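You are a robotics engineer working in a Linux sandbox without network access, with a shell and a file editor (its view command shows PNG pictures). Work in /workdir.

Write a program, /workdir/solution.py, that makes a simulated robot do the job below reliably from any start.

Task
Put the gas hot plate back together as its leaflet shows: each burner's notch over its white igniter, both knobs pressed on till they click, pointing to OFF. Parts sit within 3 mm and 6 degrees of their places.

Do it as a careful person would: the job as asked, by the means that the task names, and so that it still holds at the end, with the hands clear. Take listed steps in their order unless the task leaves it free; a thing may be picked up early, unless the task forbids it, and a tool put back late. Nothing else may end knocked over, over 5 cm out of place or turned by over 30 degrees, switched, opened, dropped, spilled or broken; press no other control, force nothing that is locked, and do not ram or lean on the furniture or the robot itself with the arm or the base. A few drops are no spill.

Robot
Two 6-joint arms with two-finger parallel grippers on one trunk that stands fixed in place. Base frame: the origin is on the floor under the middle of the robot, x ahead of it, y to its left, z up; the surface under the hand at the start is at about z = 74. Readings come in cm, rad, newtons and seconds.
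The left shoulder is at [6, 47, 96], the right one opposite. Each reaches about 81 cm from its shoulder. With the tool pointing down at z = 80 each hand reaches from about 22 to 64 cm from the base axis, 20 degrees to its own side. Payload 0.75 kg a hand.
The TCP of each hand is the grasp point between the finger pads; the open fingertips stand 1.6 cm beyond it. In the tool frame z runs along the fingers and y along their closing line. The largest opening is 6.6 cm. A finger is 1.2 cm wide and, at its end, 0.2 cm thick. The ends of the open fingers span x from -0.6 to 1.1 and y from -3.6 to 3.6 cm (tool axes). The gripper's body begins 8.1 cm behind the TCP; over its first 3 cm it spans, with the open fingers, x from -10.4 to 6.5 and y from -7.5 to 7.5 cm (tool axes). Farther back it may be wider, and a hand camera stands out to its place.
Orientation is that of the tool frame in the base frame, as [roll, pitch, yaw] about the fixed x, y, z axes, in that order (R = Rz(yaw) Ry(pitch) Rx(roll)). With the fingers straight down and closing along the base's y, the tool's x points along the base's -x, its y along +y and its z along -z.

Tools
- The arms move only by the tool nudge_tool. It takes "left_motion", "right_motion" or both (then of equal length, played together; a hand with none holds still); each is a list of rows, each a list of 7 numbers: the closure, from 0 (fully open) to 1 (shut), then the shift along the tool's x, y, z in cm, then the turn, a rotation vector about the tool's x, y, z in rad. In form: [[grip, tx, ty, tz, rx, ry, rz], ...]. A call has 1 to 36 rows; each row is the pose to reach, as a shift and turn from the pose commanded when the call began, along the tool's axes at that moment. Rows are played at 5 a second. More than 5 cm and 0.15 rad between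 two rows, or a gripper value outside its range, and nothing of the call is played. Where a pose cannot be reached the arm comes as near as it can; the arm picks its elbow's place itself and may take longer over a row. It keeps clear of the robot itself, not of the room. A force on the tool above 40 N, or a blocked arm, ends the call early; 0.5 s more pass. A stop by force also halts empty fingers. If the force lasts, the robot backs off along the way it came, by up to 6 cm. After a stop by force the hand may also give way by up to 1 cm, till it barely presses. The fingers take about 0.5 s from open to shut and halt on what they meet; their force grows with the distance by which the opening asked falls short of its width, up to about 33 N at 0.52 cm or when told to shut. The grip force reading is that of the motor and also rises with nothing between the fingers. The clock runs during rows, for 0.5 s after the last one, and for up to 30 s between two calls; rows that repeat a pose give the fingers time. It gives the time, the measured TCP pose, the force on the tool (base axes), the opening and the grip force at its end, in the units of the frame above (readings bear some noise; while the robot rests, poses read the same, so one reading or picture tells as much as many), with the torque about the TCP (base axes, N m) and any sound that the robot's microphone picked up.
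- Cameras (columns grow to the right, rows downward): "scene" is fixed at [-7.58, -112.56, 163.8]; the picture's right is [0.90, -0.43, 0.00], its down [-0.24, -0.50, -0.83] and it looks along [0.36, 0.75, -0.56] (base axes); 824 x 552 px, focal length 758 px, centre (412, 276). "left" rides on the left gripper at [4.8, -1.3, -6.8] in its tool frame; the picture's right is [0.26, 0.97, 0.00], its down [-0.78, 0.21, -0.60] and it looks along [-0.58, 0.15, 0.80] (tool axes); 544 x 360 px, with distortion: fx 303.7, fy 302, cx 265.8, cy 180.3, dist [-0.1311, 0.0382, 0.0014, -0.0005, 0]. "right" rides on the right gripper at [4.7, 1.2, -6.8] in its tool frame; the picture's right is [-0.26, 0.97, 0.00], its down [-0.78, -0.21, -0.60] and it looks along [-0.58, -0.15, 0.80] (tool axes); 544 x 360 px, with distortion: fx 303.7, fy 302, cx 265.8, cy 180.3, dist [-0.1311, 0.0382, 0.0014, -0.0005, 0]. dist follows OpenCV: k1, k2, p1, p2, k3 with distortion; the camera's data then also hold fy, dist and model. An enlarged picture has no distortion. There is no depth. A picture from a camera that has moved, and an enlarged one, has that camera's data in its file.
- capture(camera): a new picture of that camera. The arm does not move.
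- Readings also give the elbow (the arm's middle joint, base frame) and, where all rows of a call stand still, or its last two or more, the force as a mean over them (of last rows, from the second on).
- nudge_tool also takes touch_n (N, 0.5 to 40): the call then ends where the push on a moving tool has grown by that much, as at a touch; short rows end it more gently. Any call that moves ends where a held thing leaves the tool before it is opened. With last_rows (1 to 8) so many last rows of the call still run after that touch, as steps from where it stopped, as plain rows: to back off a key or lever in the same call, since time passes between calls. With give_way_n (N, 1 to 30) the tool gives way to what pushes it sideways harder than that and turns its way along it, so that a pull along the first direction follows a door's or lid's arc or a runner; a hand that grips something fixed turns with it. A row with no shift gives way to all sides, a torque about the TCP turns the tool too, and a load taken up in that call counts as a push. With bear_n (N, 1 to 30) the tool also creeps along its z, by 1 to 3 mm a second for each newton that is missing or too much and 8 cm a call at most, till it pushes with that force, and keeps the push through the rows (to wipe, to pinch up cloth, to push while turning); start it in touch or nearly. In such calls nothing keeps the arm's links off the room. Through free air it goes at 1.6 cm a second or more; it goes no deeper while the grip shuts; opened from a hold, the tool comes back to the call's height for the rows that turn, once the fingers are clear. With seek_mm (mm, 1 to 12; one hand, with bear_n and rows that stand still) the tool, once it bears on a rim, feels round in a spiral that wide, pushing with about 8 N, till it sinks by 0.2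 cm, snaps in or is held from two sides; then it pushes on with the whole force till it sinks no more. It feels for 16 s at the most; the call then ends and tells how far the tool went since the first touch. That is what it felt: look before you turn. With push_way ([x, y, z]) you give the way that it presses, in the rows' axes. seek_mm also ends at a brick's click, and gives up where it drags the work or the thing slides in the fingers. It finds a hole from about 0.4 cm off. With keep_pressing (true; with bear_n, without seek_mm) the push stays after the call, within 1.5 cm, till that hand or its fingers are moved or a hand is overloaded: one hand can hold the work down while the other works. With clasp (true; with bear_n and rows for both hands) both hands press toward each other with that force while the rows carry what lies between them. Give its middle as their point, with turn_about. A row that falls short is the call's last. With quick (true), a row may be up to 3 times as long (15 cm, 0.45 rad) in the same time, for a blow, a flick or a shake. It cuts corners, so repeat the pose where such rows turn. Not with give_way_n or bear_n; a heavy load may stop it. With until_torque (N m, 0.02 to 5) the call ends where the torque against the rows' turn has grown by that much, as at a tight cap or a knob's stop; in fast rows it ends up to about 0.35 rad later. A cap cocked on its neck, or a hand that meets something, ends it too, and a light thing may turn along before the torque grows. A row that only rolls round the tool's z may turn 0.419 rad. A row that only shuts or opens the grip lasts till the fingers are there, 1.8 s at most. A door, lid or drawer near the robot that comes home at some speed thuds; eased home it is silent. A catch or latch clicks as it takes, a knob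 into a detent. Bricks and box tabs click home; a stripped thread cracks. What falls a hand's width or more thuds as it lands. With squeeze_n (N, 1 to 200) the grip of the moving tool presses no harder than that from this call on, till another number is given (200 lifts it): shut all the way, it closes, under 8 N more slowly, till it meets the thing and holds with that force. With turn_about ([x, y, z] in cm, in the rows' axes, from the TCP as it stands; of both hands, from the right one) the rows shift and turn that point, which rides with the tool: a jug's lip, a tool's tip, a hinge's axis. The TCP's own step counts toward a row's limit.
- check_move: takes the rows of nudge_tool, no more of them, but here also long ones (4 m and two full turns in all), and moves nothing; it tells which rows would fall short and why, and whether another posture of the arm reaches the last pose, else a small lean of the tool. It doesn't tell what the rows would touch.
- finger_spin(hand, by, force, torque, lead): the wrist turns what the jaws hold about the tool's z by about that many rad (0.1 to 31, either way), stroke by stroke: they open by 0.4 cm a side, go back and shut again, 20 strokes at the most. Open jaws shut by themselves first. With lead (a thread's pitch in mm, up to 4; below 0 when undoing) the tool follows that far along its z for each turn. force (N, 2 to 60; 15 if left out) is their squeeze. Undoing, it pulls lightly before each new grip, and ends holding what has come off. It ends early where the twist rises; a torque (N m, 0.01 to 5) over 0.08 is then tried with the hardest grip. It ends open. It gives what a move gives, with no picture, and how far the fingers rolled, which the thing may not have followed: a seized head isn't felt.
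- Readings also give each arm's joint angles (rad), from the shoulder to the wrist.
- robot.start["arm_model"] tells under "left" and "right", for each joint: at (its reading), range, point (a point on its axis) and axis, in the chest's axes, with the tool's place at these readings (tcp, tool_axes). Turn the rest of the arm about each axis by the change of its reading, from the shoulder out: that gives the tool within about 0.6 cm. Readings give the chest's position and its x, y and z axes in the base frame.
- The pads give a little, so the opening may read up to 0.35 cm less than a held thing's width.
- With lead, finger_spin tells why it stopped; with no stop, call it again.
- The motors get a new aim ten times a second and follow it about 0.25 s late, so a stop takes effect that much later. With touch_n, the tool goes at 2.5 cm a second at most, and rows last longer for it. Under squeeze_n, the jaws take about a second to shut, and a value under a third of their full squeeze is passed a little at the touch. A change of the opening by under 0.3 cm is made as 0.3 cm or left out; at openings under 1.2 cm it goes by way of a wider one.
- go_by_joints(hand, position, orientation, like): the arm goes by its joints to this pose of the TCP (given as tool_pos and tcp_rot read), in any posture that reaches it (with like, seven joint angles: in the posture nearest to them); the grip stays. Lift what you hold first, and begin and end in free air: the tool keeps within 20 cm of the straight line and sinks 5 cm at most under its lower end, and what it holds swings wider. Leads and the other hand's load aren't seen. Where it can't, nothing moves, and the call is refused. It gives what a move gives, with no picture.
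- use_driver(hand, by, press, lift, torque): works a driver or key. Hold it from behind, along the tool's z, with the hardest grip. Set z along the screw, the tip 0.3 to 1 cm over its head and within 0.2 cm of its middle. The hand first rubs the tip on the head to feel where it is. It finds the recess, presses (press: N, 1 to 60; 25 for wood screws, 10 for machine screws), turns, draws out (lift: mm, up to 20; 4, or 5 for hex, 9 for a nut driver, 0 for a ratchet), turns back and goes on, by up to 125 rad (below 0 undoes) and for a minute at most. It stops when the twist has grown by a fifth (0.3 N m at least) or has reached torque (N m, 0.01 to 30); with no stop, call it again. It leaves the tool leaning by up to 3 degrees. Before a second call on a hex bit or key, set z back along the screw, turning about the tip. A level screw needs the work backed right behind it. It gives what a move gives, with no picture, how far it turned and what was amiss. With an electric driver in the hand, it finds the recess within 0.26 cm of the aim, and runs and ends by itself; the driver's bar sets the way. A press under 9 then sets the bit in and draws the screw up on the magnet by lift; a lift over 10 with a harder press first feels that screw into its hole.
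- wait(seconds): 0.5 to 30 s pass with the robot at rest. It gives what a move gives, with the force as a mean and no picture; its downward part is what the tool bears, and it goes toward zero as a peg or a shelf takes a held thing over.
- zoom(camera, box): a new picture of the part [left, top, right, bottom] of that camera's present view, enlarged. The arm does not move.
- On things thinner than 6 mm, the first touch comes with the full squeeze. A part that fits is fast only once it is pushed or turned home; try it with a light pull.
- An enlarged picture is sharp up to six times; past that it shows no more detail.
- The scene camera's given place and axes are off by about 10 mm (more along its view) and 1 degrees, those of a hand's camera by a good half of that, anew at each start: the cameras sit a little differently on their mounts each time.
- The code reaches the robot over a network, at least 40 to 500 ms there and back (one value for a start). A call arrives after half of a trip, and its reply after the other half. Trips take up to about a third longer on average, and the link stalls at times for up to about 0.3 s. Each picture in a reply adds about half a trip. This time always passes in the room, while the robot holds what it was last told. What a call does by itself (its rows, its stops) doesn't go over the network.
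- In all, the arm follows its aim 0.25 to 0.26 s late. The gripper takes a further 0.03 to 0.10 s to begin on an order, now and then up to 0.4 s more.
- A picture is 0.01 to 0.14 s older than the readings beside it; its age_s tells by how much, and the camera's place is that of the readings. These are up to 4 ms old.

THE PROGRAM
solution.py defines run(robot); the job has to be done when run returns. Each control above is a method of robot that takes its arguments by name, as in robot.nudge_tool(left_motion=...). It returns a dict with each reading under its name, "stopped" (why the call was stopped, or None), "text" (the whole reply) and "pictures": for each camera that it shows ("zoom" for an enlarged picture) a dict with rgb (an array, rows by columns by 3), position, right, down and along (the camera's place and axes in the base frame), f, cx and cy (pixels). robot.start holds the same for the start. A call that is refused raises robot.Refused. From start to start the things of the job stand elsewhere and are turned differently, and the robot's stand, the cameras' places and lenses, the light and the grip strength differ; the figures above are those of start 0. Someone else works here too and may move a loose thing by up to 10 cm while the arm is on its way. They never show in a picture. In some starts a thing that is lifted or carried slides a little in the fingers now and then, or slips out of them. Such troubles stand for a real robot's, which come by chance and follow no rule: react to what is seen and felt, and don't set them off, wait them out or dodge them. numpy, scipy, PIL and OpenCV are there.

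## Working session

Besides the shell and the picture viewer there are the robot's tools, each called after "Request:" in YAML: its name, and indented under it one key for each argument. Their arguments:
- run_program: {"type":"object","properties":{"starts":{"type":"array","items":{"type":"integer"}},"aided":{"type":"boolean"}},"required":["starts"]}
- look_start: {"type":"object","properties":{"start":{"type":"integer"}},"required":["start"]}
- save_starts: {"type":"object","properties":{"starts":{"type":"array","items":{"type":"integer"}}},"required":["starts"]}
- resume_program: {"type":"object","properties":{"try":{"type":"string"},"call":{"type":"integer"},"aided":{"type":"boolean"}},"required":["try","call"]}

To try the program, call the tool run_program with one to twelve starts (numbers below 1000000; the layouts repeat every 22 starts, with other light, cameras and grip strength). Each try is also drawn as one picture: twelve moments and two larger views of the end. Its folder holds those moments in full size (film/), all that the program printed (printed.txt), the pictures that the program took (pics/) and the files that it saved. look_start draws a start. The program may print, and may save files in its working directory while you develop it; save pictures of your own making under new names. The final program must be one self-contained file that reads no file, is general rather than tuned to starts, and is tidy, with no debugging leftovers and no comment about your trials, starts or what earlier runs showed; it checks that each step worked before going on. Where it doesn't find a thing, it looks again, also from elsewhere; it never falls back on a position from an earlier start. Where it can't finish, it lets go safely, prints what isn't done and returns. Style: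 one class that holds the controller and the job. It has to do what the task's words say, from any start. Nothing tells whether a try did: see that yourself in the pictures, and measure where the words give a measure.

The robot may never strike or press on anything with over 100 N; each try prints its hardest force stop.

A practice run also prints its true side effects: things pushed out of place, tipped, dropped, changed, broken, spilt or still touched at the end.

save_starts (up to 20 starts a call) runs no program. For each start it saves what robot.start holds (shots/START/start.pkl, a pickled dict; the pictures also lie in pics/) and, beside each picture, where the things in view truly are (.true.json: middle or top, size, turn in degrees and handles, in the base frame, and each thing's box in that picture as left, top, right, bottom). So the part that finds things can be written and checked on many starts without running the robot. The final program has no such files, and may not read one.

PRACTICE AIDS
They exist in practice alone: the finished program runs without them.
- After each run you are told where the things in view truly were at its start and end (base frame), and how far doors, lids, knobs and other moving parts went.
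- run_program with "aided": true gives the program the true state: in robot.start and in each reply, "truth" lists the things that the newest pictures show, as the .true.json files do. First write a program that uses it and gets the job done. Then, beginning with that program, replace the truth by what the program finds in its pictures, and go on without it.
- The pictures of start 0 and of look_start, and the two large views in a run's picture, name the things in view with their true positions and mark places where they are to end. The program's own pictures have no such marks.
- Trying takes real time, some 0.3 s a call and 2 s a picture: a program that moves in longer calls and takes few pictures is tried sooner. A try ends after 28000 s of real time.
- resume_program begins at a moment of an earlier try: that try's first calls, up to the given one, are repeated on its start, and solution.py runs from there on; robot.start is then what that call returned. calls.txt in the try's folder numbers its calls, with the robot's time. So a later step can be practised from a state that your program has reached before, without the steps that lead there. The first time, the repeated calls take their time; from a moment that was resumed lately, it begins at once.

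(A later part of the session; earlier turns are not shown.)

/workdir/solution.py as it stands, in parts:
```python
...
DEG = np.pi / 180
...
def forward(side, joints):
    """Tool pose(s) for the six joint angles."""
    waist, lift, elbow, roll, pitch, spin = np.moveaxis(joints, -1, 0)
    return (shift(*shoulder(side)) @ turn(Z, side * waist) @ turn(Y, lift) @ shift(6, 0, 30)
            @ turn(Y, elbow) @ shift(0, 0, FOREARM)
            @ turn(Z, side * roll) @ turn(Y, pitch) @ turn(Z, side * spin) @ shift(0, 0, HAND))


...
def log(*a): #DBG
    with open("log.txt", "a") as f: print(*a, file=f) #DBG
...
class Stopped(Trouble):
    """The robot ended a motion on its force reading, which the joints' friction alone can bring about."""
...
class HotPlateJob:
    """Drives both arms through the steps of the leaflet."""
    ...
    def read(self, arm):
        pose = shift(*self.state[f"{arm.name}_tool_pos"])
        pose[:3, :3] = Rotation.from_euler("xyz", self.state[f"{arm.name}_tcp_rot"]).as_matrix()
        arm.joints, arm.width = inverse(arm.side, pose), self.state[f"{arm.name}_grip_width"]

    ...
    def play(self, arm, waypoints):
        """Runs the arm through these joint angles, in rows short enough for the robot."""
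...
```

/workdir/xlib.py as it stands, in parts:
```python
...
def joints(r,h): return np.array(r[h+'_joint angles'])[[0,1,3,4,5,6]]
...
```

```bash
cd /workdir && cat > x4.py <<'EOF'
def run(robot):
    job=HotPlateJob(robot); arm=job.arms[0]; arm.opening=0
    q0=arm.joints.copy(); log("RES",q0,arm.width)
    def F(): return np.round(job.state[arm.name+'_ft_force']).astype(int).tolist()
    def posture(e): 
        q=q0.copy(); q[2]=e; q[1]=q0[1]-(e-q0[2])/2-0.08; q[4]=q0[4]-(e-q0[2])/2; return q
    near=posture(1.3)
    def go(q):
        pose=forward(arm.side,q)
        job.state=robot.go_by_joints(hand=arm.name,position=pose[:3,3].tolist(),like=np.insert(q,2,0).tolist(),orientation=Rotation.from_matrix(pose[:3,:3]).as_euler("xyz").tolist())
        job.read(arm); arm.aim=q if not job.state["stopped"] else arm.joints
        if job.state["stopped"]: log("RES  ",job.state["stopped"][:80]); raise Stopped(job.state["stopped"])
    def line(q,step):
        job.play(arm,list(np.linspace(arm.aim,q,2+int(np.abs(q-arm.aim).max()/step))[1:]))
    def stairs(q,step=0.02):
        up=np.minimum(arm.aim,q); up[[0,3,4,5]]=q[[0,3,4,5]]
        up=up-DEG*np.array([0,3,1.5,0,0,0])
        line(up,step); line(q,step)
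    def surely(q):
        for k in range(6):
            with suppress(Stopped): return (go,stairs)[k%2](q)
    for name,f in (("joints",go),("line.04",lambda q:line(q,.04)),("line.01",lambda q:line(q,.01)),("stairs",stairs)):
        for e in (0.88,0.75):
            surely(near); res=[]
            for q in (posture(e),near):
                if q is near: surely(posture(e))
                try: f(q); res.append(f"ok e{arm.joints[2]:.2f} F{F()}")
                except Stopped: res.append(f"STOP e{arm.joints[2]:.2f} F{F()}")
            log("RES",e,name,res)
    for e in (0.88,):
      surely(posture(e))
      for j in range(6):
        for sgn in (-1,1):
            q=arm.aim.copy(); q[j]+=sgn*(4 if j==1 else 3)*DEG
            try: line(q,0.02); log("RES joint",j,sgn,F())
            except Stopped: log("RES joint",j,sgn,"STOP",F())
EOF
cat src/*.py x4.py > solution.py
```

```text
(no output)
```

Request:
resume_program:
  try: "025_start1"
  call: 564

```text
start 1: the program crashed; ended at 1820 s after 8 calls; force stops 4, the hardest at 40 N; side effects: none; picture: runs/028_start1/film.png
truly, at the start (base frame, cm): gas hot plate middle [62.1, -10.8, 79.1], turned -91.0 degrees; drip pan middle [46.9, 24.7, 75.9], turned -75.0 degrees; large burner middle [38.0, 7.7, 76.0], turned -115.0 degrees; large burner cap middle [44.0, -0.5, 75.8], turned -91.0 degrees; burner grate middle [64.2, 26.1, 77.3], turned -104.0 degrees; drip pan middle [41.6, -47.0, 75.9], turned 148.0 degrees; small burner middle [56.8, -35.3, 76.2], turned -175.0 degrees; small burner cap middle [43.6, -21.9, 75.8], turned -91.0 degrees; burner grate middle [62.8, -46.6, 77.3], turned 1.0 degrees; burner knob middle [47.1, -8.9, 76.5], turned 100.0 degrees; burner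 knob middle [40.0, -12.5, 76.5], turned -88.0 degrees; hot plate board middle [55.8, -10.7, 74.6], turned -91.0 degrees
truly, at the end (base frame, cm): gas hot plate middle [61.5, -10.3, 79.1], turned -89.0 degrees; drip pan middle [63.5, -0.5, 82.0], turned -30.0 degrees; large burner middle [63.4, -0.7, 82.4], turned -89.0 degrees; large burner cap middle [63.4, -0.8, 83.4], turned -52.0 degrees; burner grate middle [60.1, -2.9, 83.4], turned -94.0 degrees; drip pan middle [63.5, -19.9, 81.5], turned -12.0 degrees; small burner middle [63.6, -19.8, 82.4], turned -89.0 degrees; small burner cap middle [63.6, -19.8, 83.4], turned -39.0 degrees; burner grate middle [62.8, -46.6, 77.3], turned 1.0 degrees; burner knob middle [52.2, -1.0, 82.4], turned -89.0 degrees; hot plate board middle [55.8, -10.7, 74.6], turned -91.0 degrees; soap dispenser leaflet middle [86.9, -7.0, 87.3], turned -90.0 degrees; hot plate leaflet middle [86.9, 35.5, 87.3], turned -90.0 degrees
Traceback (most recent call last):
  File "solution.py", line 1497, in run
    surely(near); res=[]
    ~~~~~~^^^^^^
  File "solution.py", line 1494, in surely
    with suppress(Stopped): return (go,stairs)[k%2](q)
                                   ~~~~~~~~~~~~~~~~^^^
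  File "solution.py", line 1491, in stairs
    line(up,step); line(q,step)
    ~~~~^^^^^^^^^
  File "solution.py", line 1487, in line
    job.play(arm,list(np.linspace(arm.aim,q,2+int(np.abs(q-arm.aim).max()/step))[1:]))
    ~~~~~~~~^^^^^^^^^^^^^^^^^^^^^^^^^^^^^^^^^^^^^^^^^^^^^^^^^^^^^^^^^^^^^^^^^^^^^^^^^^
  File "solution.py", line 792, in play
    raise Trouble(f"the {arm.name} arm stopped: {stopped or 'it fell short'}")
<run_path>.Trouble: the left arm stopped: stopped in row 10 (left hand): the held thing left the tool; the commanded pose is now the measured one
```

```bash
cd /workdir && cat src/*.py > solution.py; grep RES runs/028*/log.txt
```

```text
RES [ 0.81199615  0.96379808  0.86464102 -0.77273781  0.82862093 -1.9300129 ] 0.78
RES   stopped (left hand): the force on the tool passed its limit at 40 N (the reading
RES   stopped (left hand): the force on the tool passed its limit at 40 N (the reading
RES 0.88 joints ['ok e0.90 F[-22, 24, -3]', 'STOP e1.09 F[-18, 19, 2]']
RES   stopped (left hand): the force on the tool passed its limit at 40 N (the reading
```

```bash
cd /workdir && cat > x4.py <<'EOF'
def run(robot):
    job=HotPlateJob(robot); arm=job.arms[0]; arm.opening=0
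    def F(): return np.round(job.state[arm.name+'_ft_force']).astype(int).tolist()
    def line(q,step):
        job.play(arm,list(np.linspace(arm.aim,q,2+int(np.abs(q-arm.aim).max()/step))[1:]))
    q0=arm.joints.copy(); log("RES",q0,arm.width,F())
    for k in range(5):
        q=arm.aim.copy(); q[1]=q0[1]-0.22
        try: line(q,0.008); log("RES raised",arm.joints,F()); break
        except Stopped: log("RES raise STOP",arm.joints,F())
    else: return
    def posture(e): 
        q=q0.copy(); q[2]=e; q[1]=q0[1]-(e-q0[2])/2-0.22; q[4]=q0[4]-(e-q0[2])/2; return q
    def attempt(name,f):
        try: f(); log("RES",name,"ok",arm.joints[1:3].round(2),F())
        except Stopped: log("RES",name,"STOP",arm.joints[1:3].round(2),F())
    for step in (0.008,0.04):
      for ds,de in ((1,1),(-1,-1),(0,1),(1,0),(0,-1),(-1,0),(1,1),(-1,1),(1,-1),(-1,-1)):
        q=arm.aim.copy(); q[1]+=ds*5*DEG; q[2]+=de*3*DEG
        attempt(f"step {step} {ds} {de}",lambda:line(q,step))
    for step in (0.008,0.04):
        attempt(f"in {step}",lambda:line(posture(1.3),step))
        attempt(f"out {step}",lambda:line(posture(0.85),step))
EOF
cat src/*.py x4.py > solution.py
```

```text
(no output)
```

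Request:
resume_program:
  try: "025_start1"
  call: 564

```text
start 1: the program ran to its end; ended at 1819 s after 5 calls; force stops 5, the hardest at 40 N; side effects: hp grate big is still touched; picture: runs/029_start1/film.png
truly, at the start (base frame, cm): gas hot plate middle [62.1, -10.8, 79.1], turned -91.0 degrees; drip pan middle [46.9, 24.7, 75.9], turned -75.0 degrees; large burner middle [38.0, 7.7, 76.0], turned -115.0 degrees; large burner cap middle [44.0, -0.5, 75.8], turned -91.0 degrees; burner grate middle [64.2, 26.1, 77.3], turned -104.0 degrees; drip pan middle [41.6, -47.0, 75.9], turned 148.0 degrees; small burner middle [56.8, -35.3, 76.2], turned -175.0 degrees; small burner cap middle [43.6, -21.9, 75.8], turned -91.0 degrees; burner grate middle [62.8, -46.6, 77.3], turned 1.0 degrees; burner knob middle [47.1, -8.9, 76.5], turned 100.0 degrees; burner knob middle [40.0, -12.5, 76.5], turned -88.0 degrees; hot plate board middle [55.8, -10.7, 74.6], turned -91.0 degrees
truly, at the end (base frame, cm): gas hot plate middle [62.1, -10.8, 79.1], turned -91.0 degrees; drip pan middle [64.3, -1.5, 81.5], turned -22.0 degrees; large burner middle [64.3, -1.4, 82.4], turned -90.0 degrees; large burner cap middle [64.3, -1.4, 83.4], turned -52.0 degrees; burner grate middle [63.3, -0.3, 83.7], turned -92.0 degrees; drip pan middle [63.9, -20.4, 81.5], turned -14.0 degrees; small burner middle [63.9, -20.4, 82.4], turned -91.0 degrees; small burner cap middle [63.9, -20.3, 83.4], turned -40.0 degrees; burner grate middle [62.8, -46.6, 77.3], turned 1.0 degrees; burner knob middle [52.8, -20.1, 82.4], turned -91.0 degrees; hot plate board middle [55.8, -10.7, 74.6], turned -91.0 degrees; soap dispenser leaflet middle [86.9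, -7.0, 87.3], turned -90.0 degrees; hot plate leaflet middle [86.9, 35.5, 87.3], turned -90.0 degrees
```

```bash
cd /workdir && cat src/*.py > solution.py; grep RES runs/029*/log.txt
```

```text
RES [ 0.81187558  0.96383201  0.86560853 -0.77333385  0.8278227  -1.92917695] 0.78 [0, -1, 2]
RES raise STOP [ 0.81196026  0.96258443  0.87359272 -0.77133318  0.83153553 -1.94258769] [-13, 14, -1]
RES raise STOP [ 0.81171243  0.96371268  0.87929397 -0.76842864  0.83765649 -1.95429915] [-12, 11, -1]
RES raise STOP [ 0.81161108  0.96159482  0.8896017  -0.76719543  0.83556616 -1.96290915] [-9, 10, 0]
RES raise STOP [ 0.81189336  0.96219424  0.89409568 -0.76121324  0.84087952 -1.97281288] [-8, 10, -2]
RES raise STOP [ 0.81174249  0.96015856  0.90303886 -0.76305705  0.83876494 -1.97320313] [-12, 13, -2]
```

```bash
cd /workdir; wc -l src/*.py; ls; cat src/a_geometry.py
```

```text
  154 src/a_geometry.py
  191 src/b_shapes.py
  217 src/c_vision.py
  120 src/d_maps.py
  791 src/e_job.py
 1473 total
ba.py
e1.py
e2.py
e3.py
e4.py
e5.py
e6.py
e7.py
fing0.py
geo0.py
geo1.py
geo2.py
geo3.py
geo4.py
geo5.py
geo6.py
geo7.py
geo8.py
harness.py
kin0.py
kin1.py
lg.sh
lib.py
models.py
mont.py
p1.py
p2.py
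p3.py
p4.py
parts.py
pics
runs
s1.py
s2.py
s3.py
shots
solution.py
src
start0
summ.py
t1.py
v
vis0.py
x1.py
x2.py
x3.py
x4.py
x_common.py
xlib.py
xlook.py
"""Puts the gas hot plate together: knobs, drip pans, burners, caps and grates.

Lengths are in cm and angles in rad; poses are 4 x 4 matrices. Things are measured by fitting
the outlines of simple solid models to the pictures of the hand cameras.
"""
import pickle, sys #DBG
import re
from contextlib import suppress
from types import SimpleNamespace as Record

import cv2
import numpy as np
from numpy.linalg import inv, norm
from scipy.ndimage import gaussian_filter1d, maximum_filter1d
from scipy.optimize import least_squares
from scipy.spatial.transform import Rotation

X, Y, Z = range(3)
DEG = np.pi / 180


# ---------------------------------------------------------------- poses

def turn(axis, angle):
    """Rotation(s) about a coordinate axis."""
    angle = np.asarray(angle, float)
    i, j = (axis + 1) % 3, (axis + 2) % 3
    pose = np.zeros(angle.shape + (4, 4))
    pose[..., axis, axis] = pose[..., 3, 3] = 1
    pose[..., i, i] = pose[..., j, j] = np.cos(angle)
    pose[..., j, i], pose[..., i, j] = np.sin(angle), -np.sin(angle)
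    return pose


def shift(x, y, z):
    """Translation(s)."""
    offset = np.stack(np.broadcast_arrays(x, y, z), -1)
    pose = np.tile(np.eye(4), offset.shape[:-1] + (1, 1))
    pose[..., :3, 3] = offset
    return pose


def from_vector(vector):
    """Pose from a translation followed by a rotation vector."""
    pose = shift(*vector[:3])
    pose[:3, :3] = Rotation.from_rotvec(vector[3:]).as_matrix()
    return pose


def to_vector(pose):
    return np.concatenate([pose[..., :3, 3], Rotation.from_matrix(pose[..., :3, :3]).as_rotvec()], -1)


def apply(pose, points):
    return points @ np.swapaxes(pose[..., :3, :3], -1, -2) + pose[..., None, :3, 3]


def unit(vectors):
    return vectors / (norm(vectors, axis=-1, keepdims=True) + 1e-12)


def tilt_of(pose):
    return np.arccos(np.clip(pose[2, 2], -1, 1))


def yaw_of(pose):
    return np.arctan2(pose[1, 0] - pose[0, 1], pose[0, 0] + pose[1, 1])


def grid(*axes):
    """All combinations of the given values, as one flat array for each axis."""
    return [a.ravel() for a in np.meshgrid(*axes, indexing="ij")]


def ring(radius, z, count):
    angle = (np.arange(count) + 0.5) * 2 * np.pi / count
    return np.c_[radius * np.cos(angle), radius * np.sin(angle), np.full(count, z)]


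# ---------------------------------------------------------------- the robot's build

LEFT, RIGHT = -1, 1
UPPER_ARM, ELBOW_SET, FOREARM, HAND = np.hypot(30, 6), np.arctan2(6, 30), 30.0, 20.0
JOINT_LOW = np.array([-3.054, -1.815, ELBOW_SET, -3.054, 0.0, -3.054])
JOINT_HIGH = np.array([3.054, 1.221, 2.6, 3.054, 2.199, 3.054])
FULL_OPENING = 6.59
PAD_X, TIP_Z = 0.4, 1.6
SAG, FRICTION = DEG * np.array([[0, 1.6, 0.7, 0, -0.3, 0], [0.15, 1.2, 0.35, 0.2, 0.1, 0.2]])
MOUNT = {LEFT: from_vector([4.77, -1.27, -6.83, -0.544, -0.419, 1.265]),
         RIGHT: from_vector([4.77, 1.27, -6.83, -0.449, -0.582, 1.760])}


def shoulder(side):
    return np.array([6.0, -47.0 * side, 96.0])


def forward(side, joints):
    """Tool pose(s) for the six joint angles."""
    waist, lift, elbow, roll, pitch, spin = np.moveaxis(joints, -1, 0)
    return (shift(*shoulder(side)) @ turn(Z, side * waist) @ turn(Y, lift) @ shift(6, 0, 30)
            @ turn(Y, elbow) @ shift(0, 0, FOREARM)
            @ turn(Z, side * roll) @ turn(Y, pitch) @ turn(Z, side * spin) @ shift(0, 0, HAND))


def inverse(side, pose):
    """Joint angles for tool pose(s); out of reach, the elbow comes out straight."""
    wrist = pose[..., :3, 3] - HAND * pose[..., :3, 2] - shoulder(side)
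    span = np.clip(norm(wrist, axis=-1), 5, UPPER_ARM + FOREARM - 1e-9)
    bend = np.pi - np.arccos((UPPER_ARM ** 2 + FOREARM ** 2 - span ** 2) / (2 * UPPER_ARM * FOREARM))
    waist = np.arctan2(wrist[..., 1], wrist[..., 0])
    lift = (np.arctan2(norm(wrist[..., :2], axis=-1), wrist[..., 2]) - ELBOW_SET
            - np.arctan2(FOREARM * np.sin(bend), UPPER_ARM + FOREARM * np.cos(bend)))
    rest = turn(Y, -(lift + bend + ELBOW_SET)) @ turn(Z, -waist) @ pose
    return np.stack([side * waist, lift, bend + ELBOW_SET,
                     side * np.arctan2(rest[..., 1, 2], rest[..., 0, 2]),
                     np.arccos(np.clip(rest[..., 2, 2], -1, 1)),
                     side * np.arctan2(rest[..., 2, 1], -rest[..., 2, 0])], -1)


def strain(joints):
    """Cost of a posture: it grows near the joints' limits and is infinite too close to them."""
    room = np.minimum(joints - JOINT_LOW, JOINT_HIGH - joints) - [0.1, 0.06, 0.35, 0.1, 0.25, 0.07]
    cost = (np.exp(-np.abs(room) / [0.1, 0.1, 0.22, 0.1, 0.15, 0.06]) * [1, 2, 5, 1, 2, 1]).sum(-1)
    return np.where((room > 0).all(-1), cost, np.inf)


def hand_pose(heading, lean):
    """Fingers down and leaning toward the heading, which is also the camera's side."""
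    return turn(Z, heading) @ turn(Y, -np.asarray(lean)) @ turn(X, np.pi)


def finger_points(opening, sign, lengths):
    """Points on the four long edges of a finger, at these lengths behind its tip."""
    return np.array([[x + widening * back, sign * (opening / 2 + y + slope * back), 1.44 - back]
                     for back in lengths
                     for x, widening in ((0.913, 0.198), (-0.084, -0.353))
                     for y, slope in ((0.0, 0.096), (0.163, 0.442))])


def hand_hull(side, opening):
    """Points on the hand (tool frame) and the room to keep under each."""
    tips = [finger_points(opening, sign, [1.44 - TIP_Z, 0.7]) for sign in (1, -1)]
    body = [finger_points(opening, sign, [1.6, 2.6, 3.6, 4.6]) for sign in (1, -1)]
    body += [np.c_[tuple(grid(*block))] for block in (
        ([-2.5, 0, 2.6], np.outer([1, -1], opening / 2 + np.array([1, 2.5, 4])), [-3.5, -6]),
        ([-2.5, 2.5], np.linspace(-7.5, 7.5, 7), [-8.1]),
        ([3.5, 6.5], 1.3 * side + np.array([-2, 0, 2]), [-5.8, -9]),
        ([-5, -7.5], [-2.3, 0, 2.3], [-8.1]),
        ([-10.4], [-2.3, 0, 2.3], [-9.4]),
        ([-11.2], [-2.3, 0, 2.3], [-11.7]))]
    tips, body = np.vstack(tips), np.vstack(body)
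    return np.vstack([tips, body]), np.r_[np.full(len(tips), 0.05), np.full(len(body), 0.6)]
```

```bash
cd /workdir; cat src/b_shapes.py src/c_vision.py
```

```text
# ---------------------------------------------------------------- solid models

GROUND, RED, BLACK, STEEL, BRASS, WHITE, MIRROR, HOLE, WOOD = range(9)


def contrast_table():
    """For two materials, the mix of red, green and blue in which the first is the brighter."""
    table = np.zeros((9, 9, 3))
    for first, second, mix in (
            (RED, GROUND, (0.8, -1.3, 0)), (RED, BLACK, (1, -0.4, 0)), (RED, STEEL, (0.6, -0.7, -0.5)),
            (RED, WHITE, (0, -0.5, -0.5)), (RED, BRASS, (0.5, -1.5, 1)),
            (BLACK, GROUND, (-0.4, -0.4, -0.2)), (BLACK, STEEL, (-0.4, -0.4, -0.2)),
            (BLACK, BRASS, (-0.8, -0.4, 0)), (BLACK, WHITE, (-0.3, -0.3, -0.3)),
            (BRASS, GROUND, (0.3, 0.3, -1.3)), (BRASS, HOLE, (0.5, 0.3, -1.3)), (BRASS, STEEL, (0.5, 0.2, -1)),
            (STEEL, GROUND, (-1, 0, 1.4)), (STEEL, MIRROR, (-1, 0, 1.4))):
        table[first, second], table[second, first] = mix, np.negative(mix)
    return table


CONTRAST = contrast_table()


def tube(inner, outer, low, high, material, at=(0, 0), wall=None, rounding=0.0):
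    return (*at, inner, outer - rounding, low + rounding, high - rounding,
            material, material if wall is None else wall, rounding)


def block(xs, ys, zs, material, rounding=0.0):
    limits = np.sort([xs, ys, zs]) + [rounding, -rounding]
    return (*limits.ravel(), material, rounding)


def solid(tubes=(), blocks=(), step=0.2, roughness=0.0):
    """A model of upright tubes and blocks, with points along its edges.

    Rounded pieces are kept as their sharp cores; the hull has them at full size.
    """
    tubes, blocks = np.reshape(tubes, (-1, 9)), np.reshape(blocks, (-1, 8))
    edges = []
    for x, y, inner, outer, low, high, _, _, rounding in tubes:
        for radius, z in zip(*grid([r for r in (inner, outer) if r], [low, high] if high - low > 0.05 else [high])):
            points = ring(radius, z, int(np.clip(6.3 * radius / step, 12, 110)))
            edges.append(np.c_[points + [x, y, 0], unit(np.cross([0, 0, 1], points)), np.full(len(points), rounding)])
    for *limits, _, rounding in blocks:
        limits = np.reshape(limits, (3, 2))
        flat = limits[Z, 1] - limits[Z, 0] < 0.05
        for axis in (X, Y) if flat else (X, Y, Z):
            values = [limits[X], limits[Y], limits[Z, 1:] if flat else limits[Z]]
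            count = int(np.clip((limits[axis, 1] - limits[axis, 0]) / step, 1, 40))
            values[axis] = np.linspace(*limits[axis], 2 * count + 1)[1::2]
            points = np.c_[tuple(grid(*values))]
            edges.append(np.c_[points, np.tile([*np.eye(3)[axis], rounding], (len(points), 1))])
    hull = Record(tubes=tubes + tubes[:, -1:] * [0, 0, 0, 1, -1, 1, 0, 0, 0],
                  blocks=blocks + blocks[:, -1:] * [-1, 1, -1, 1, -1, 1, 0, 0])
    return Record(tubes=tubes, blocks=blocks, hull=hull, edges=np.vstack(edges), roughness=roughness)


def cast(shape, eye, rays):
    """How far along each ray from the eye the shape is met, and its material there."""
    rays = np.where(np.abs(rays) < 1e-9, 1e-9, rays)
    dx, dy, dz = rays.T[..., None]
    x, y, inner, outer, low, high, material, wall, _ = shape.tubes.T
    x, y, flat = x - eye[X], y - eye[Y], dx * dx + dy * dy
    middle, aside = (dx * x + dy * y) / flat, (dx * y - dy * x) ** 2 / flat
    outside, bore = (np.sqrt(np.maximum(r * r - aside, 0) / flat) for r in (outer, inner))
    first, last = np.sort([(low - eye[Z]) / dz, (high - eye[Z]) / dz], axis=0)
    near = np.maximum(first, middle - outside)
    materials = np.where(near > first, wall, material)
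    in_bore = np.abs(near - middle) < bore
    near, materials = np.where(in_bore, middle + bore, near), np.where(in_bore, material, materials)
    depths = np.where((near < np.minimum(last, middle + outside)) & (near > 0), near, np.inf)

    near, far = 0, np.inf
    for axis in (X, Y, Z):
        a, b = (shape.blocks[:, 2 * axis + k] - eye[axis] for k in (0, 1))
        a, b = a / rays[:, axis, None], b / rays[:, axis, None]
        near, far = np.maximum(near, np.minimum(a, b)), np.minimum(far, np.maximum(a, b))
    depths = np.hstack([depths, np.where(near < far, near, np.inf)])
    materials = np.hstack([materials, np.broadcast_to(shape.blocks[:, 6], near.shape)])
    nearest = np.arange(len(rays)), depths.argmin(1)
    return depths[nearest], np.where(np.isfinite(depths[nearest]), materials[nearest], GROUND).astype(int)


# The plate's frame lies in the middle of its top, x from the knobs toward the burners.
PLATE_HEIGHT = 5.6
BURNER_X, KNOB_X, SEAT_Y, FOOT = 2.8, -8.3, 9.5, 6.6
LETTER_STROKES = (
    (-0.50, 0.60, 3.57, 3.85), (-0.50, 0.60, 2.88, 3.16), (-0.06, 0.19, 2.98, 3.72), (-0.50, 0.60, 2.45, 2.73),
    (-0.38, 0.48, -2.57, -2.33), (-0.38, -0.17, -2.99, -2.38),
    (2.56, 3.48, 0.01, 0.25), (3.28, 3.48, -0.46, 0.12), (2.88, 3.09, -0.44, 0.12),
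    (2.56, 3.48, -0.78, -0.54), (3.28, 3.48, -1.25, -0.68), (2.88, 3.09, -1.23, -0.68))


def plate_shape():
    tubes, blocks = [], [block((-10.97, 10.97), (-18.97, 18.97), (-4.5, 0), RED, 0.91)]
    for y, peg, igniter in ((SEAT_Y, 1.0, 2.35), (-SEAT_Y, 0.71, 1.75)):
        tubes += [tube(0, 0.79, 0, 0.445, BLACK, (BURNER_X + i, y + j))
                  for i in (FOOT, -FOOT) for j in (FOOT, -FOOT)]
        tubes += [tube(0, 2.865, 0.29, 0.59, STEEL, (BURNER_X, y)),
                  tube(0, 2.95, 0, 0.25, STEEL, (BURNER_X, y)),
                  tube(0, peg, 0.3, 1.55, BRASS, (BURNER_X, y), rounding=0.2),
                  tube(0, 0.2, 0.4, 2.1, WHITE, (BURNER_X - igniter, y), rounding=0.08),
                  tube(0, 0.7, 0.03, 0.05, STEEL, (KNOB_X, y)),
                  tube(0, 0.28, 0, 1.2, BRASS, (KNOB_X, y), rounding=0.08),
                  tube(0.25, 0.485, 0, 0.02, WHITE, (KNOB_X + 3.02, y + 0.815)),
                  tube(0.23, 0.455, 0, 0.02, WHITE, (KNOB_X + 0.05, y - 3.465))]
        blocks += [block((KNOB_X + x0, KNOB_X + x1), (y + y0, y + y1), (0, 0.02), WHITE)
                   for x0, x1, y0, y1 in LETTER_STROKES]
    return solid(tubes, blocks, 0.25)


PLATE = plate_shape()
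PLATE_BODY = solid(blocks=[block((-11, 11), (-19, 19), (-4.5, 0), RED)], step=10)

TABLE_Z, BOARD_THICKNESS = 74.0, 1.2
BOARD_HALF = np.array([17.5, 44.0])
BOARD = solid(blocks=[block(*np.outer(BOARD_HALF, [-1, 1]), (-BOARD_THICKNESS, 0), WOOD)], step=10)


# A part's frame lies in the middle of its underside, x toward a knob's mark or a burner's notch.
def grip(holds, depth, width, opening, cost=0.0):
    """Tool poses at every lean for holds whose y is the closing line; the fingertips go so deep below them."""
    index, lean = grid(np.arange(len(holds)), DEG * np.arange(-20, 47, 3))
    beyond = (depth - 0.55 * np.abs(np.sin(lean))) / np.cos(lean)
    hands = holds[index] @ hand_pose(0, lean) @ shift(-PAD_X, 0, beyond - TIP_Z)
    costs = np.broadcast_to(cost, len(holds))[index] + ((lean - 10 * DEG) / (28 * DEG)) ** 2
    return Record(hands=hands, costs=costs, width=width, opening=min(opening, FULL_OPENING))


# Of a kind of part: turns is its symmetry, entry the depth of its seat, tips how far it may go in tipped.
AROUND = DEG * np.arange(0, 360, 5)


def knob_kind():
    shape = solid([tube(0, 1.7, 0, 1.2, BLACK)],
                  [block((-1.65, 1.65), (-0.6, 0.6), (1.2, 2.7), BLACK, 0.3),
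                   block((0.29, 1.47), (-0.14, 0.14), (2.69, 2.71), WHITE)], 0.12)
    by_ridge = grip(shift(0, 0, 2.1) @ turn(Z, [0, np.pi]), 0.7, 1.2, 3.0)
    by_skirt = grip(shift(0, 0, 0.9) @ turn(Z, AROUND[::2]), 0.7, 3.4, 5.0, 2.0)
    return Record(name="knob", shape=shape, radius=1.7, height=2.7, turns=1, material=BLACK,
                  seat=shift(KNOB_X, 0, 0.15), entry=1.1, tips=[0], grips=[by_ridge, by_skirt])


def pan_kind():
    shape = solid([tube(5.85, 6.0, 0.2, 1.48, STEEL, wall=MIRROR), tube(3.12, 5.9, 0.1, 0.2, STEEL, wall=MIRROR)])
    around, sign = grid(AROUND[::2], [1, -1])
    wall = turn(Z, around) @ shift(5.76, 0, 1.0) @ turn(Y, 14 * DEG) @ turn(Z, sign * np.pi / 2)
    return Record(name="drip pan", shape=shape, radius=6.0, height=1.5, turns=36, material=STEEL,
                  seat=shift(BURNER_X, 0, 0), entry=2.1, tips=[0], grips=[grip(wall, 0.6, 0.2, 1.6)])


def burner_kind(name, radius, bore):
    shape = solid([tube(0, radius, 0.06, 1.25, BRASS), tube(0, bore, 1.25, 1.26, HOLE),
                   tube(radius - 0.95, radius - 0.07, 1.25, 1.98, BRASS)],
                  [block((radius - 0.84, radius + 0.1), (-0.36, 0.36), (1.98, 1.99), HOLE)], 0.1, 0.05)
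    beside_notch = shift(0, 0, 1.3) @ turn(Z, AROUND[np.abs(np.cos(AROUND)) > np.sin(1.15 / radius)])
    return Record(name=name, shape=shape, radius=radius, height=2.0, turns=1, material=BRASS,
                  seat=shift(BURNER_X, 0, 0.6) @ turn(Z, np.pi), entry=1.5, tips=[0, 3 * DEG, 6 * DEG],
                  grips=[grip(beside_notch, 0.8, 2 * radius, 2 * radius + 1.6)])


def cap_kind(name, radius):
    shape = solid([tube(0, radius, 0.5, 1.02, BLACK, rounding=0.08), tube(0, radius - 1.2, 0, 0.5, BLACK)], step=0.15)
    return Record(name=name, shape=shape, radius=radius, height=1.2, turns=24, material=BLACK,
                  seat=shift(BURNER_X, 0, 2.0), entry=0.5, tips=[0, 3 * DEG, 6 * DEG],
                  grips=[grip(shift(0, 0, 0.8) @ turn(Z, AROUND[::2]), 0.6, 2 * radius, 2 * radius + 1.6)])


def grate_kind():
    tubes = [tube(0, 0.35, 0, 2.1, BLACK, (i, j), rounding=0.15) for i in (FOOT, -FOOT) for j in (FOOT, -FOOT)]
    blocks = []
    for sign in (1, -1):
        for across, along, zs in (((6.2, 7), (-7, 7), (1.97, 2.97)), ((3.4, 7), (-0.35, 0.35), (2.97, 4.17))):
            across = sign * np.array(across)
            blocks += [block(across, along, zs, BLACK, 0.15), block(along, across, zs, BLACK, 0.15)]
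    quarter, along, back = grid(np.arange(4) * np.pi / 2, [-4.6, -3.2, -1.8, 1.8, 3.2, 4.6], [0, np.pi])
    bars = turn(Z, quarter) @ shift(along, FOOT, 2.6) @ turn(Z, back)
    return Record(name="grate", shape=solid(tubes, blocks, 0.35), radius=9.9, height=4.2, turns=4, material=BLACK,
                  seat=shift(BURNER_X, 0, 0), entry=0.45, tips=[0], grips=[grip(bars, 0.85, 0.8, 2.4, along ** 2 / 6)])


KNOB, PAN, GRATE = knob_kind(), pan_kind(), grate_kind()
LARGE_BURNER, SMALL_BURNER = burner_kind("large burner", 2.8, 1.125), burner_kind("small burner", 2.2, 0.83)
LARGE_CAP, SMALL_CAP = cap_kind("large cap", 2.9), cap_kind("small cap", 2.3)

# The leaflet's steps in their order, each with the y of its seat on the plate.
STEPS = ((KNOB, SEAT_Y), (KNOB, -SEAT_Y), (PAN, SEAT_Y), (PAN, -SEAT_Y),
         (LARGE_BURNER, SEAT_Y), (SMALL_BURNER, -SEAT_Y), (LARGE_CAP, SEAT_Y), (SMALL_CAP, -SEAT_Y),
         (GRATE, SEAT_Y), (GRATE, -SEAT_Y))


# ---------------------------------------------------------------- pictures

def project(lens, points):
    """Pixels of points given in the camera's frame."""
    x, y = np.moveaxis(points[..., :2] / np.maximum(points[..., 2:], 0.1), -1, 0)
    k1, k2, p1, p2, _ = lens.distortion
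    r2 = np.minimum(x * x + y * y, 3)
    radial = 1 + k1 * r2 + k2 * r2 * r2
    return np.stack([x * radial + 2 * p1 * x * y + p2 * (r2 + 2 * x * x),
                     y * radial + p1 * (r2 + 2 * y * y) + 2 * p2 * x * y], -1) * lens.focal + lens.centre


def rays_through(lens, pixels):
    """Directions of pixels, in the camera's frame."""
    flat = ((pixels - lens.centre) / lens.focal).reshape(-1, 1, 2)
    flat = cv2.undistortPoints(flat, np.eye(3), lens.distortion)[:, 0]
    return np.c_[flat, np.ones(len(flat))]


def sample(image, pixels):
    pixels = pixels.astype(np.float32)
    return cv2.remap(image, pixels[..., 0], pixels[..., 1], cv2.INTER_LINEAR, borderMode=cv2.BORDER_REPLICATE)


def pixels_of(view, points):
    return project(view.lens, apply(inv(view.pose), points))


def in_sight(view, points):
    """Whether points fall into the picture and not onto the robot's own fingers."""
    local = apply(inv(view.pose), points)
    column, row = np.moveaxis(np.round(project(view.lens, local)).astype(int), -1, 0)
    rows, columns = view.free.shape
    return view.free[np.clip(row, 0, rows - 1), np.clip(column, 0, columns - 1)] & (local[..., Z] > 2)


def free_of_fingers(size, lens, mount, opening):
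    """Mask of the pixels that the fingers leave free, without the picture's border."""
    mask = np.pad(np.zeros((size[0] - 2, size[1] - 2), np.uint8), 1, constant_values=1)
    window = np.float32([[-1.2, -0.8], [1.2, -0.8], [1.2, 0.8], [-1.2, 0.8]])
    for sign in (1, -1):
        root = np.c_[tuple(grid([-2, 2.3], sign * (opening / 2 + np.array([1.1, 8])), [-3.4, -5.5]))]
        for points in (finger_points(opening, sign, [0, 7]), root):
            points = apply(inv(mount), points)
            hull = cv2.convexHull(np.float32(points[:, :2] / np.maximum(points[:, 2:], 0.2)))
            area, corners = cv2.intersectConvexConvex(hull, window)
            if area > 0:
                border = np.linspace(corners[:, 0], np.roll(corners[:, 0], -1, 0), 12, axis=1).reshape(-1, 2)
                cv2.fillPoly(mask, [np.int32(np.round(project(lens, np.c_[border, np.ones(len(border))])))], 1)
    return cv2.dilate(mask, np.ones((9, 9), np.uint8)) == 0


def outline(shape, pose, view, others):
    """The shape's edge points that show in the view, with their normals and colour contrasts."""
    eye = (inv(pose) @ view.pose)[:3, 3]
    x, y, _, radius, low, high, _, _, rounding = shape.tubes[shape.tubes[:, 5] - shape.tubes[:, 4] > 0.3].T
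    bearing = np.arctan2(eye[Y] - y, eye[X] - x)
    spread = np.arccos(np.minimum(radius / np.hypot(eye[X] - x, eye[Y] - y), 1))
    flanks = [np.c_[x + radius * np.cos(angle), y + radius * np.sin(angle), low + (high - low) * share,
                    np.tile([0, 0, 1], (len(x), 1)), rounding]
              for angle in (bearing + spread, bearing - spread) for share in (0.2, 0.4, 0.6, 0.8)]
    edges = np.vstack([shape.edges, *flanks])
    edges = edges[in_sight(view, apply(pose, edges[:, :3]))]
    points, normals = edges[:, :3], unit(np.cross(edges[:, 3:6], edges[:, :3] - eye))
    rays = np.vstack([points + 0.02 * normals, points - 0.02 * normals]) - eye
    depth, material = cast(shape, eye, rays)
    for other, other_pose in others:
        other_depth, other_material = cast(other.hull, (inv(other_pose) @ view.pose)[:3, 3],
                                           rays @ (inv(other_pose) @ pose)[:3, :3].T)
        depth, material = np.minimum(depth, other_depth), np.where(other_depth < depth, other_material, material)
    depth, material = depth.reshape(2, -1), material.reshape(2, -1)
    mix = CONTRAST[material[0], material[1]]
    seen = mix.any(1) & (np.abs(depth.min(0) - 1) * norm(points - eye, axis=1) < 0.25)
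    outward = normals * np.where(depth[0] > depth[1], 1, -1)[:, None]
    points = points + outward * edges[:, 6:]
    rays = (points + 0.02 * outward - eye)[seen]
    seen[seen] = (1 - cast(shape.hull, eye, rays)[0]) * norm(rays, axis=1) < 0.25 + 1.5 * edges[seen, 6]
    return Record(points=points[seen], normals=normals[seen], mix=mix[seen])


def edge_pixels(lens, pose, edges):
    """For a pose in the camera's frame: the edges' pixels and normals, and their slopes by that pose."""
    points, normals = apply(pose, edges.points), edges.normals @ pose[:3, :3].T
    pixels = project(lens, points)
    across = unit(project(lens, points + 0.01 * np.cross(normals, unit(points))) - pixels)[:, ::-1] * [-1, 1]
    across *= np.sign(((project(lens, points + 0.01 * normals) - pixels) * across).sum(1))[:, None]
    slopes = np.stack([((project(lens, points + 1e-3 * pose[:3, axis]) - pixels) * across).sum(1) / 1e-3
                       for axis in (X, Y, Z)], 1)
    return pixels, across, np.c_[slopes, np.cross(edges.points, slopes)]


def find_edges(image, pixels, across, mix, reach):
    """Offset and strength of the likeliest edge across each pixel, within the reach."""
    steps = np.arange(-reach - 3, reach + 3.01, 0.5)
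    lines = pixels[:, None] + steps[:, None] * across[:, None]
    colours = sum(sample(image, lines + k * across[:, None, ::-1] * [-1, 1]) for k in (-1, 0, 1)) / 3
    rise = 2 * gaussian_filter1d(np.einsum("nsc,nc->ns", colours, mix), 1.4, axis=1, order=1)
    before, here, after, steps = rise[:, 5:-7], rise[:, 6:-6], rise[:, 7:-5], steps[6:-6]
    merit = np.where((here > before) & (here >= after) & (here > 2), np.minimum(here, 25 + 0.2 * here), 0)
    best = np.arange(len(pixels)), (merit * np.exp(-(steps / reach) ** 2)).argmax(1)
    fine = (before - after)[best] / np.minimum((before - 2 * here + after)[best], -1e-6)
    return steps[best[1]] + 0.25 * np.clip(fine, -1, 1), np.where(merit[best] > 0, here[best], 0)


def fit_edges(edges_in, pose, views, doubt, reaches, roughness=0.0):
    """Moves a pose until its edges lie on those in the views.

    doubt holds the standard deviations of the pose at the outset, reaches the search widths (cm)
    of the rounds. The result's score is the share of the edge points that were found.
    """
    prior, guess = np.diag(1 / np.square(doubt)), pose
    for number, reach in enumerate(reaches):
        if number % 2 == 0:
            outlines = [(view, edges_in(view, pose)) for view in views]
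        rows = []
        for view, edges in outlines:
            if len(edges.points):
                local = inv(view.pose) @ pose
                scale = view.lens.focal[0] / np.median(apply(local, edges.points)[:, Z])
                width = np.clip((reach + roughness) * scale, 2, 40)
                pixels, across, slopes = edge_pixels(view.lens, local, edges)
                offset, strength = find_edges(view.image, pixels, across, edges.mix, width)
                rows.append(np.c_[slopes, offset, strength, np.tile([width, scale], (len(offset), 1))])
        if sum(map(len, rows)) < 12:
            return Record(pose=guess, score=0.0, count=0, certainty=0 * prior)
        slopes, (offset, strength, width, scale) = np.vstack(rows)[:, :6], np.vstack(rows)[:, 6:].T
        step, home = np.zeros(6), to_vector(inv(pose) @ guess)
        for narrowing in 0.7 ** np.arange(6):
            spread = np.maximum(0.4 * width * narrowing, np.maximum(0.35, (0.015 + 1.5 * roughness) * scale))
            weight = 0.15 * np.minimum(strength / 15, 1) / (spread + (offset - slopes @ step) ** 2 / spread) ** 2
            certainty = (slopes.T * weight) @ slopes
            step = np.linalg.solve(certainty + prior, (slopes.T * weight) @ offset + prior @ home)
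        pose = pose @ from_vector(step)
    found = (np.abs(offset - slopes @ step) < np.maximum(0.9, (0.045 + roughness) * scale)) & (strength > 3)
    return Record(pose=pose, score=found.mean(), count=found.sum(), certainty=certainty)


WIDE, NARROW = (0.8, 0.6, 0.4, 0.25, 0.15, 0.1, 0.08, 0.08), (0.3, 0.2, 0.12, 0.08, 0.08, 0.08)


def fit(shape, pose, views, doubt, reaches=NARROW, others=(), pivot=np.eye(4)):
    """Fits a shape among others; the doubt holds at the pivot, a frame fixed to the shape."""
    def edges_in(view, at):
        edges = outline(shape, at @ inv(pivot), view, others)
        return Record(points=apply(inv(pivot), edges.points), normals=edges.normals @ pivot[:3, :3], mix=edges.mix)

    found = fit_edges(edges_in, pose @ pivot, views, doubt, reaches, shape.roughness)
    found.pose = found.pose @ inv(pivot)
    return found


def slide_onto_edges(shape, pose, view, reach):
    """The pose swung about the camera, by up to reach pixels, to where its outline matches best."""
    edges = outline(shape, pose, view, ())
    if len(edges.points) < 12:
        return pose
    pixels, across, _ = edge_pixels(view.lens, inv(view.pose) @ pose, edges)
    blurred = cv2.GaussianBlur(view.image, (0, 0), 2)
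    slopes = np.dstack([cv2.Sobel(blurred, -1, 1, 0), cv2.Sobel(blurred, -1, 0, 1)]) / 8 * view.free[..., None]
    slopes = np.pad(slopes, ((reach + 40,) * 2, (reach + 40,) * 2, (0, 0)))
    some = slice(None, None, len(pixels) // 250 + 1)
    mixes = np.c_[edges.mix * across[:, :1], edges.mix * across[:, 1:]][some]
    middle, span, tries = pixels.mean(0), 2 * reach + 1, []
    for angle in (0, -0.035, 0.035):
        corners = np.round((pixels[some] - middle) @ turn(Z, angle)[:2, :2].T + middle).astype(int) + 40
        match = sum(np.clip(slopes[y:y + span:2, x:x + span:2] @ mix, 0, 5) for (x, y), mix in zip(corners, mixes))
        row, column = np.unravel_index(match.argmax(), match.shape)
        tries.append((match.max(), angle, 2 * column - reach, 2 * row - reach))
    _, angle, *moved = max(tries)
    old, new = unit(rays_through(view.lens, np.array([middle, middle + moved])))
    swing = from_vector([0, 0, 0, *angle * new]) @ from_vector([0, 0, 0, *np.cross(old, new)])
    return view.pose @ swing @ inv(view.pose) @ pose


def fit_mount(side, lens, image):
    """The camera's pose on the hand, from a picture of its own wide open fingers."""
    mount, lines = MOUNT[side], []
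    for sign in (1, -1):
        tip, back = finger_points(FULL_OPENING - 0.017, sign, [0, 1]).reshape(2, 4, 3)
        for start, run, count in ((tip[0], tip[2] - tip[0], 10), (tip[1], 2.6 * (back[1] - tip[1]), 16),
                                  (tip[2], 3.6 * (back[2] - tip[2]), 16), (tip[0], tip[1] - tip[0], 2)):
            points = start + np.linspace(0, 1, count + 2)[1:-1, None] * run
            normals = unit(np.cross(run, points - mount[:3, 3]))
            outward = np.sign(((points - [0.2, sign * (FULL_OPENING / 2 + 0.3), 0]) * normals).sum(1))
            lines.append(np.c_[points, normals * outward[:, None]])
    lines = np.vstack(lines)
    edges = Record(points=lines[:, :3], normals=lines[:, 3:], mix=np.tile([0.45, 0.35, 0.2], (len(lines), 1)))
    _, across, _ = edge_pixels(lens, inv(mount), edges)
    light = cv2.GaussianBlur(np.log(image @ np.float32(edges.mix[0]) + 10), (0, 0), 2)
    slopes = np.dstack([cv2.Sobel(light, -1, 1, 0), cv2.Sobel(light, -1, 0, 1)]) / 8
    moves = np.c_[tuple(grid(np.linspace(-1.4, 1.4, 36), np.linspace(-1.4, 1.4, 36), np.linspace(-1.8, 1.8, 25)))]
    pixels = project(lens, apply(inv(mount), edges.points) - moves[:, None])
    match = np.clip((sample(slopes, pixels) * across).sum(-1), -0.02, 0.06).sum(1)
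    view = Record(image=image, lens=lens, pose=mount @ shift(*moves[match.argmax()]))
    hand = fit_edges(lambda *_: edges, np.eye(4), [view], [0.4] * 3 + [0.007] * 3, (0.2, 0.15, 0.1, 0.06, 0.06))
    return inv(hand.pose) @ view.pose, hand.score


def face_notch(kind, pose, views):
    """A burner's pose turned so that x points at its notch."""
    angles = np.arange(720) * DEG / 2
    inner = kind.radius - 0.84
    along, across = np.linspace(inner + 0.12, kind.radius - 0.2, 6), np.linspace(-0.25, 0.25, 6)
    lines = [(np.c_[along, np.full(6, sign * 0.36)], [0, sign * 0.06]) for sign in (1, -1)]
    lines.append((np.c_[np.full(6, inner), across], [-0.05, 0]))
    total, seen = np.zeros((3, 720)), np.zeros((3, 720))
    for view in views:
        for k, (line, step) in enumerate(lines):
            points = apply(pose @ turn(Z, angles), np.c_[np.vstack([line + step, line - step]), np.full(12, 1.98)])
            colours = np.log(sample(view.image, pixels_of(view, points)) + 20)
            visible = in_sight(view, points).all(1)
            total[k] += visible * np.sqrt(norm((colours[:, :6] - colours[:, 6:]).mean(1), axis=1))
            seen[k] += visible
    merit = gaussian_filter1d((total / np.maximum(seen, 1)).sum(0), 2, mode="wrap")
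    return pose @ turn(Z, angles[merit.argmax()])
```

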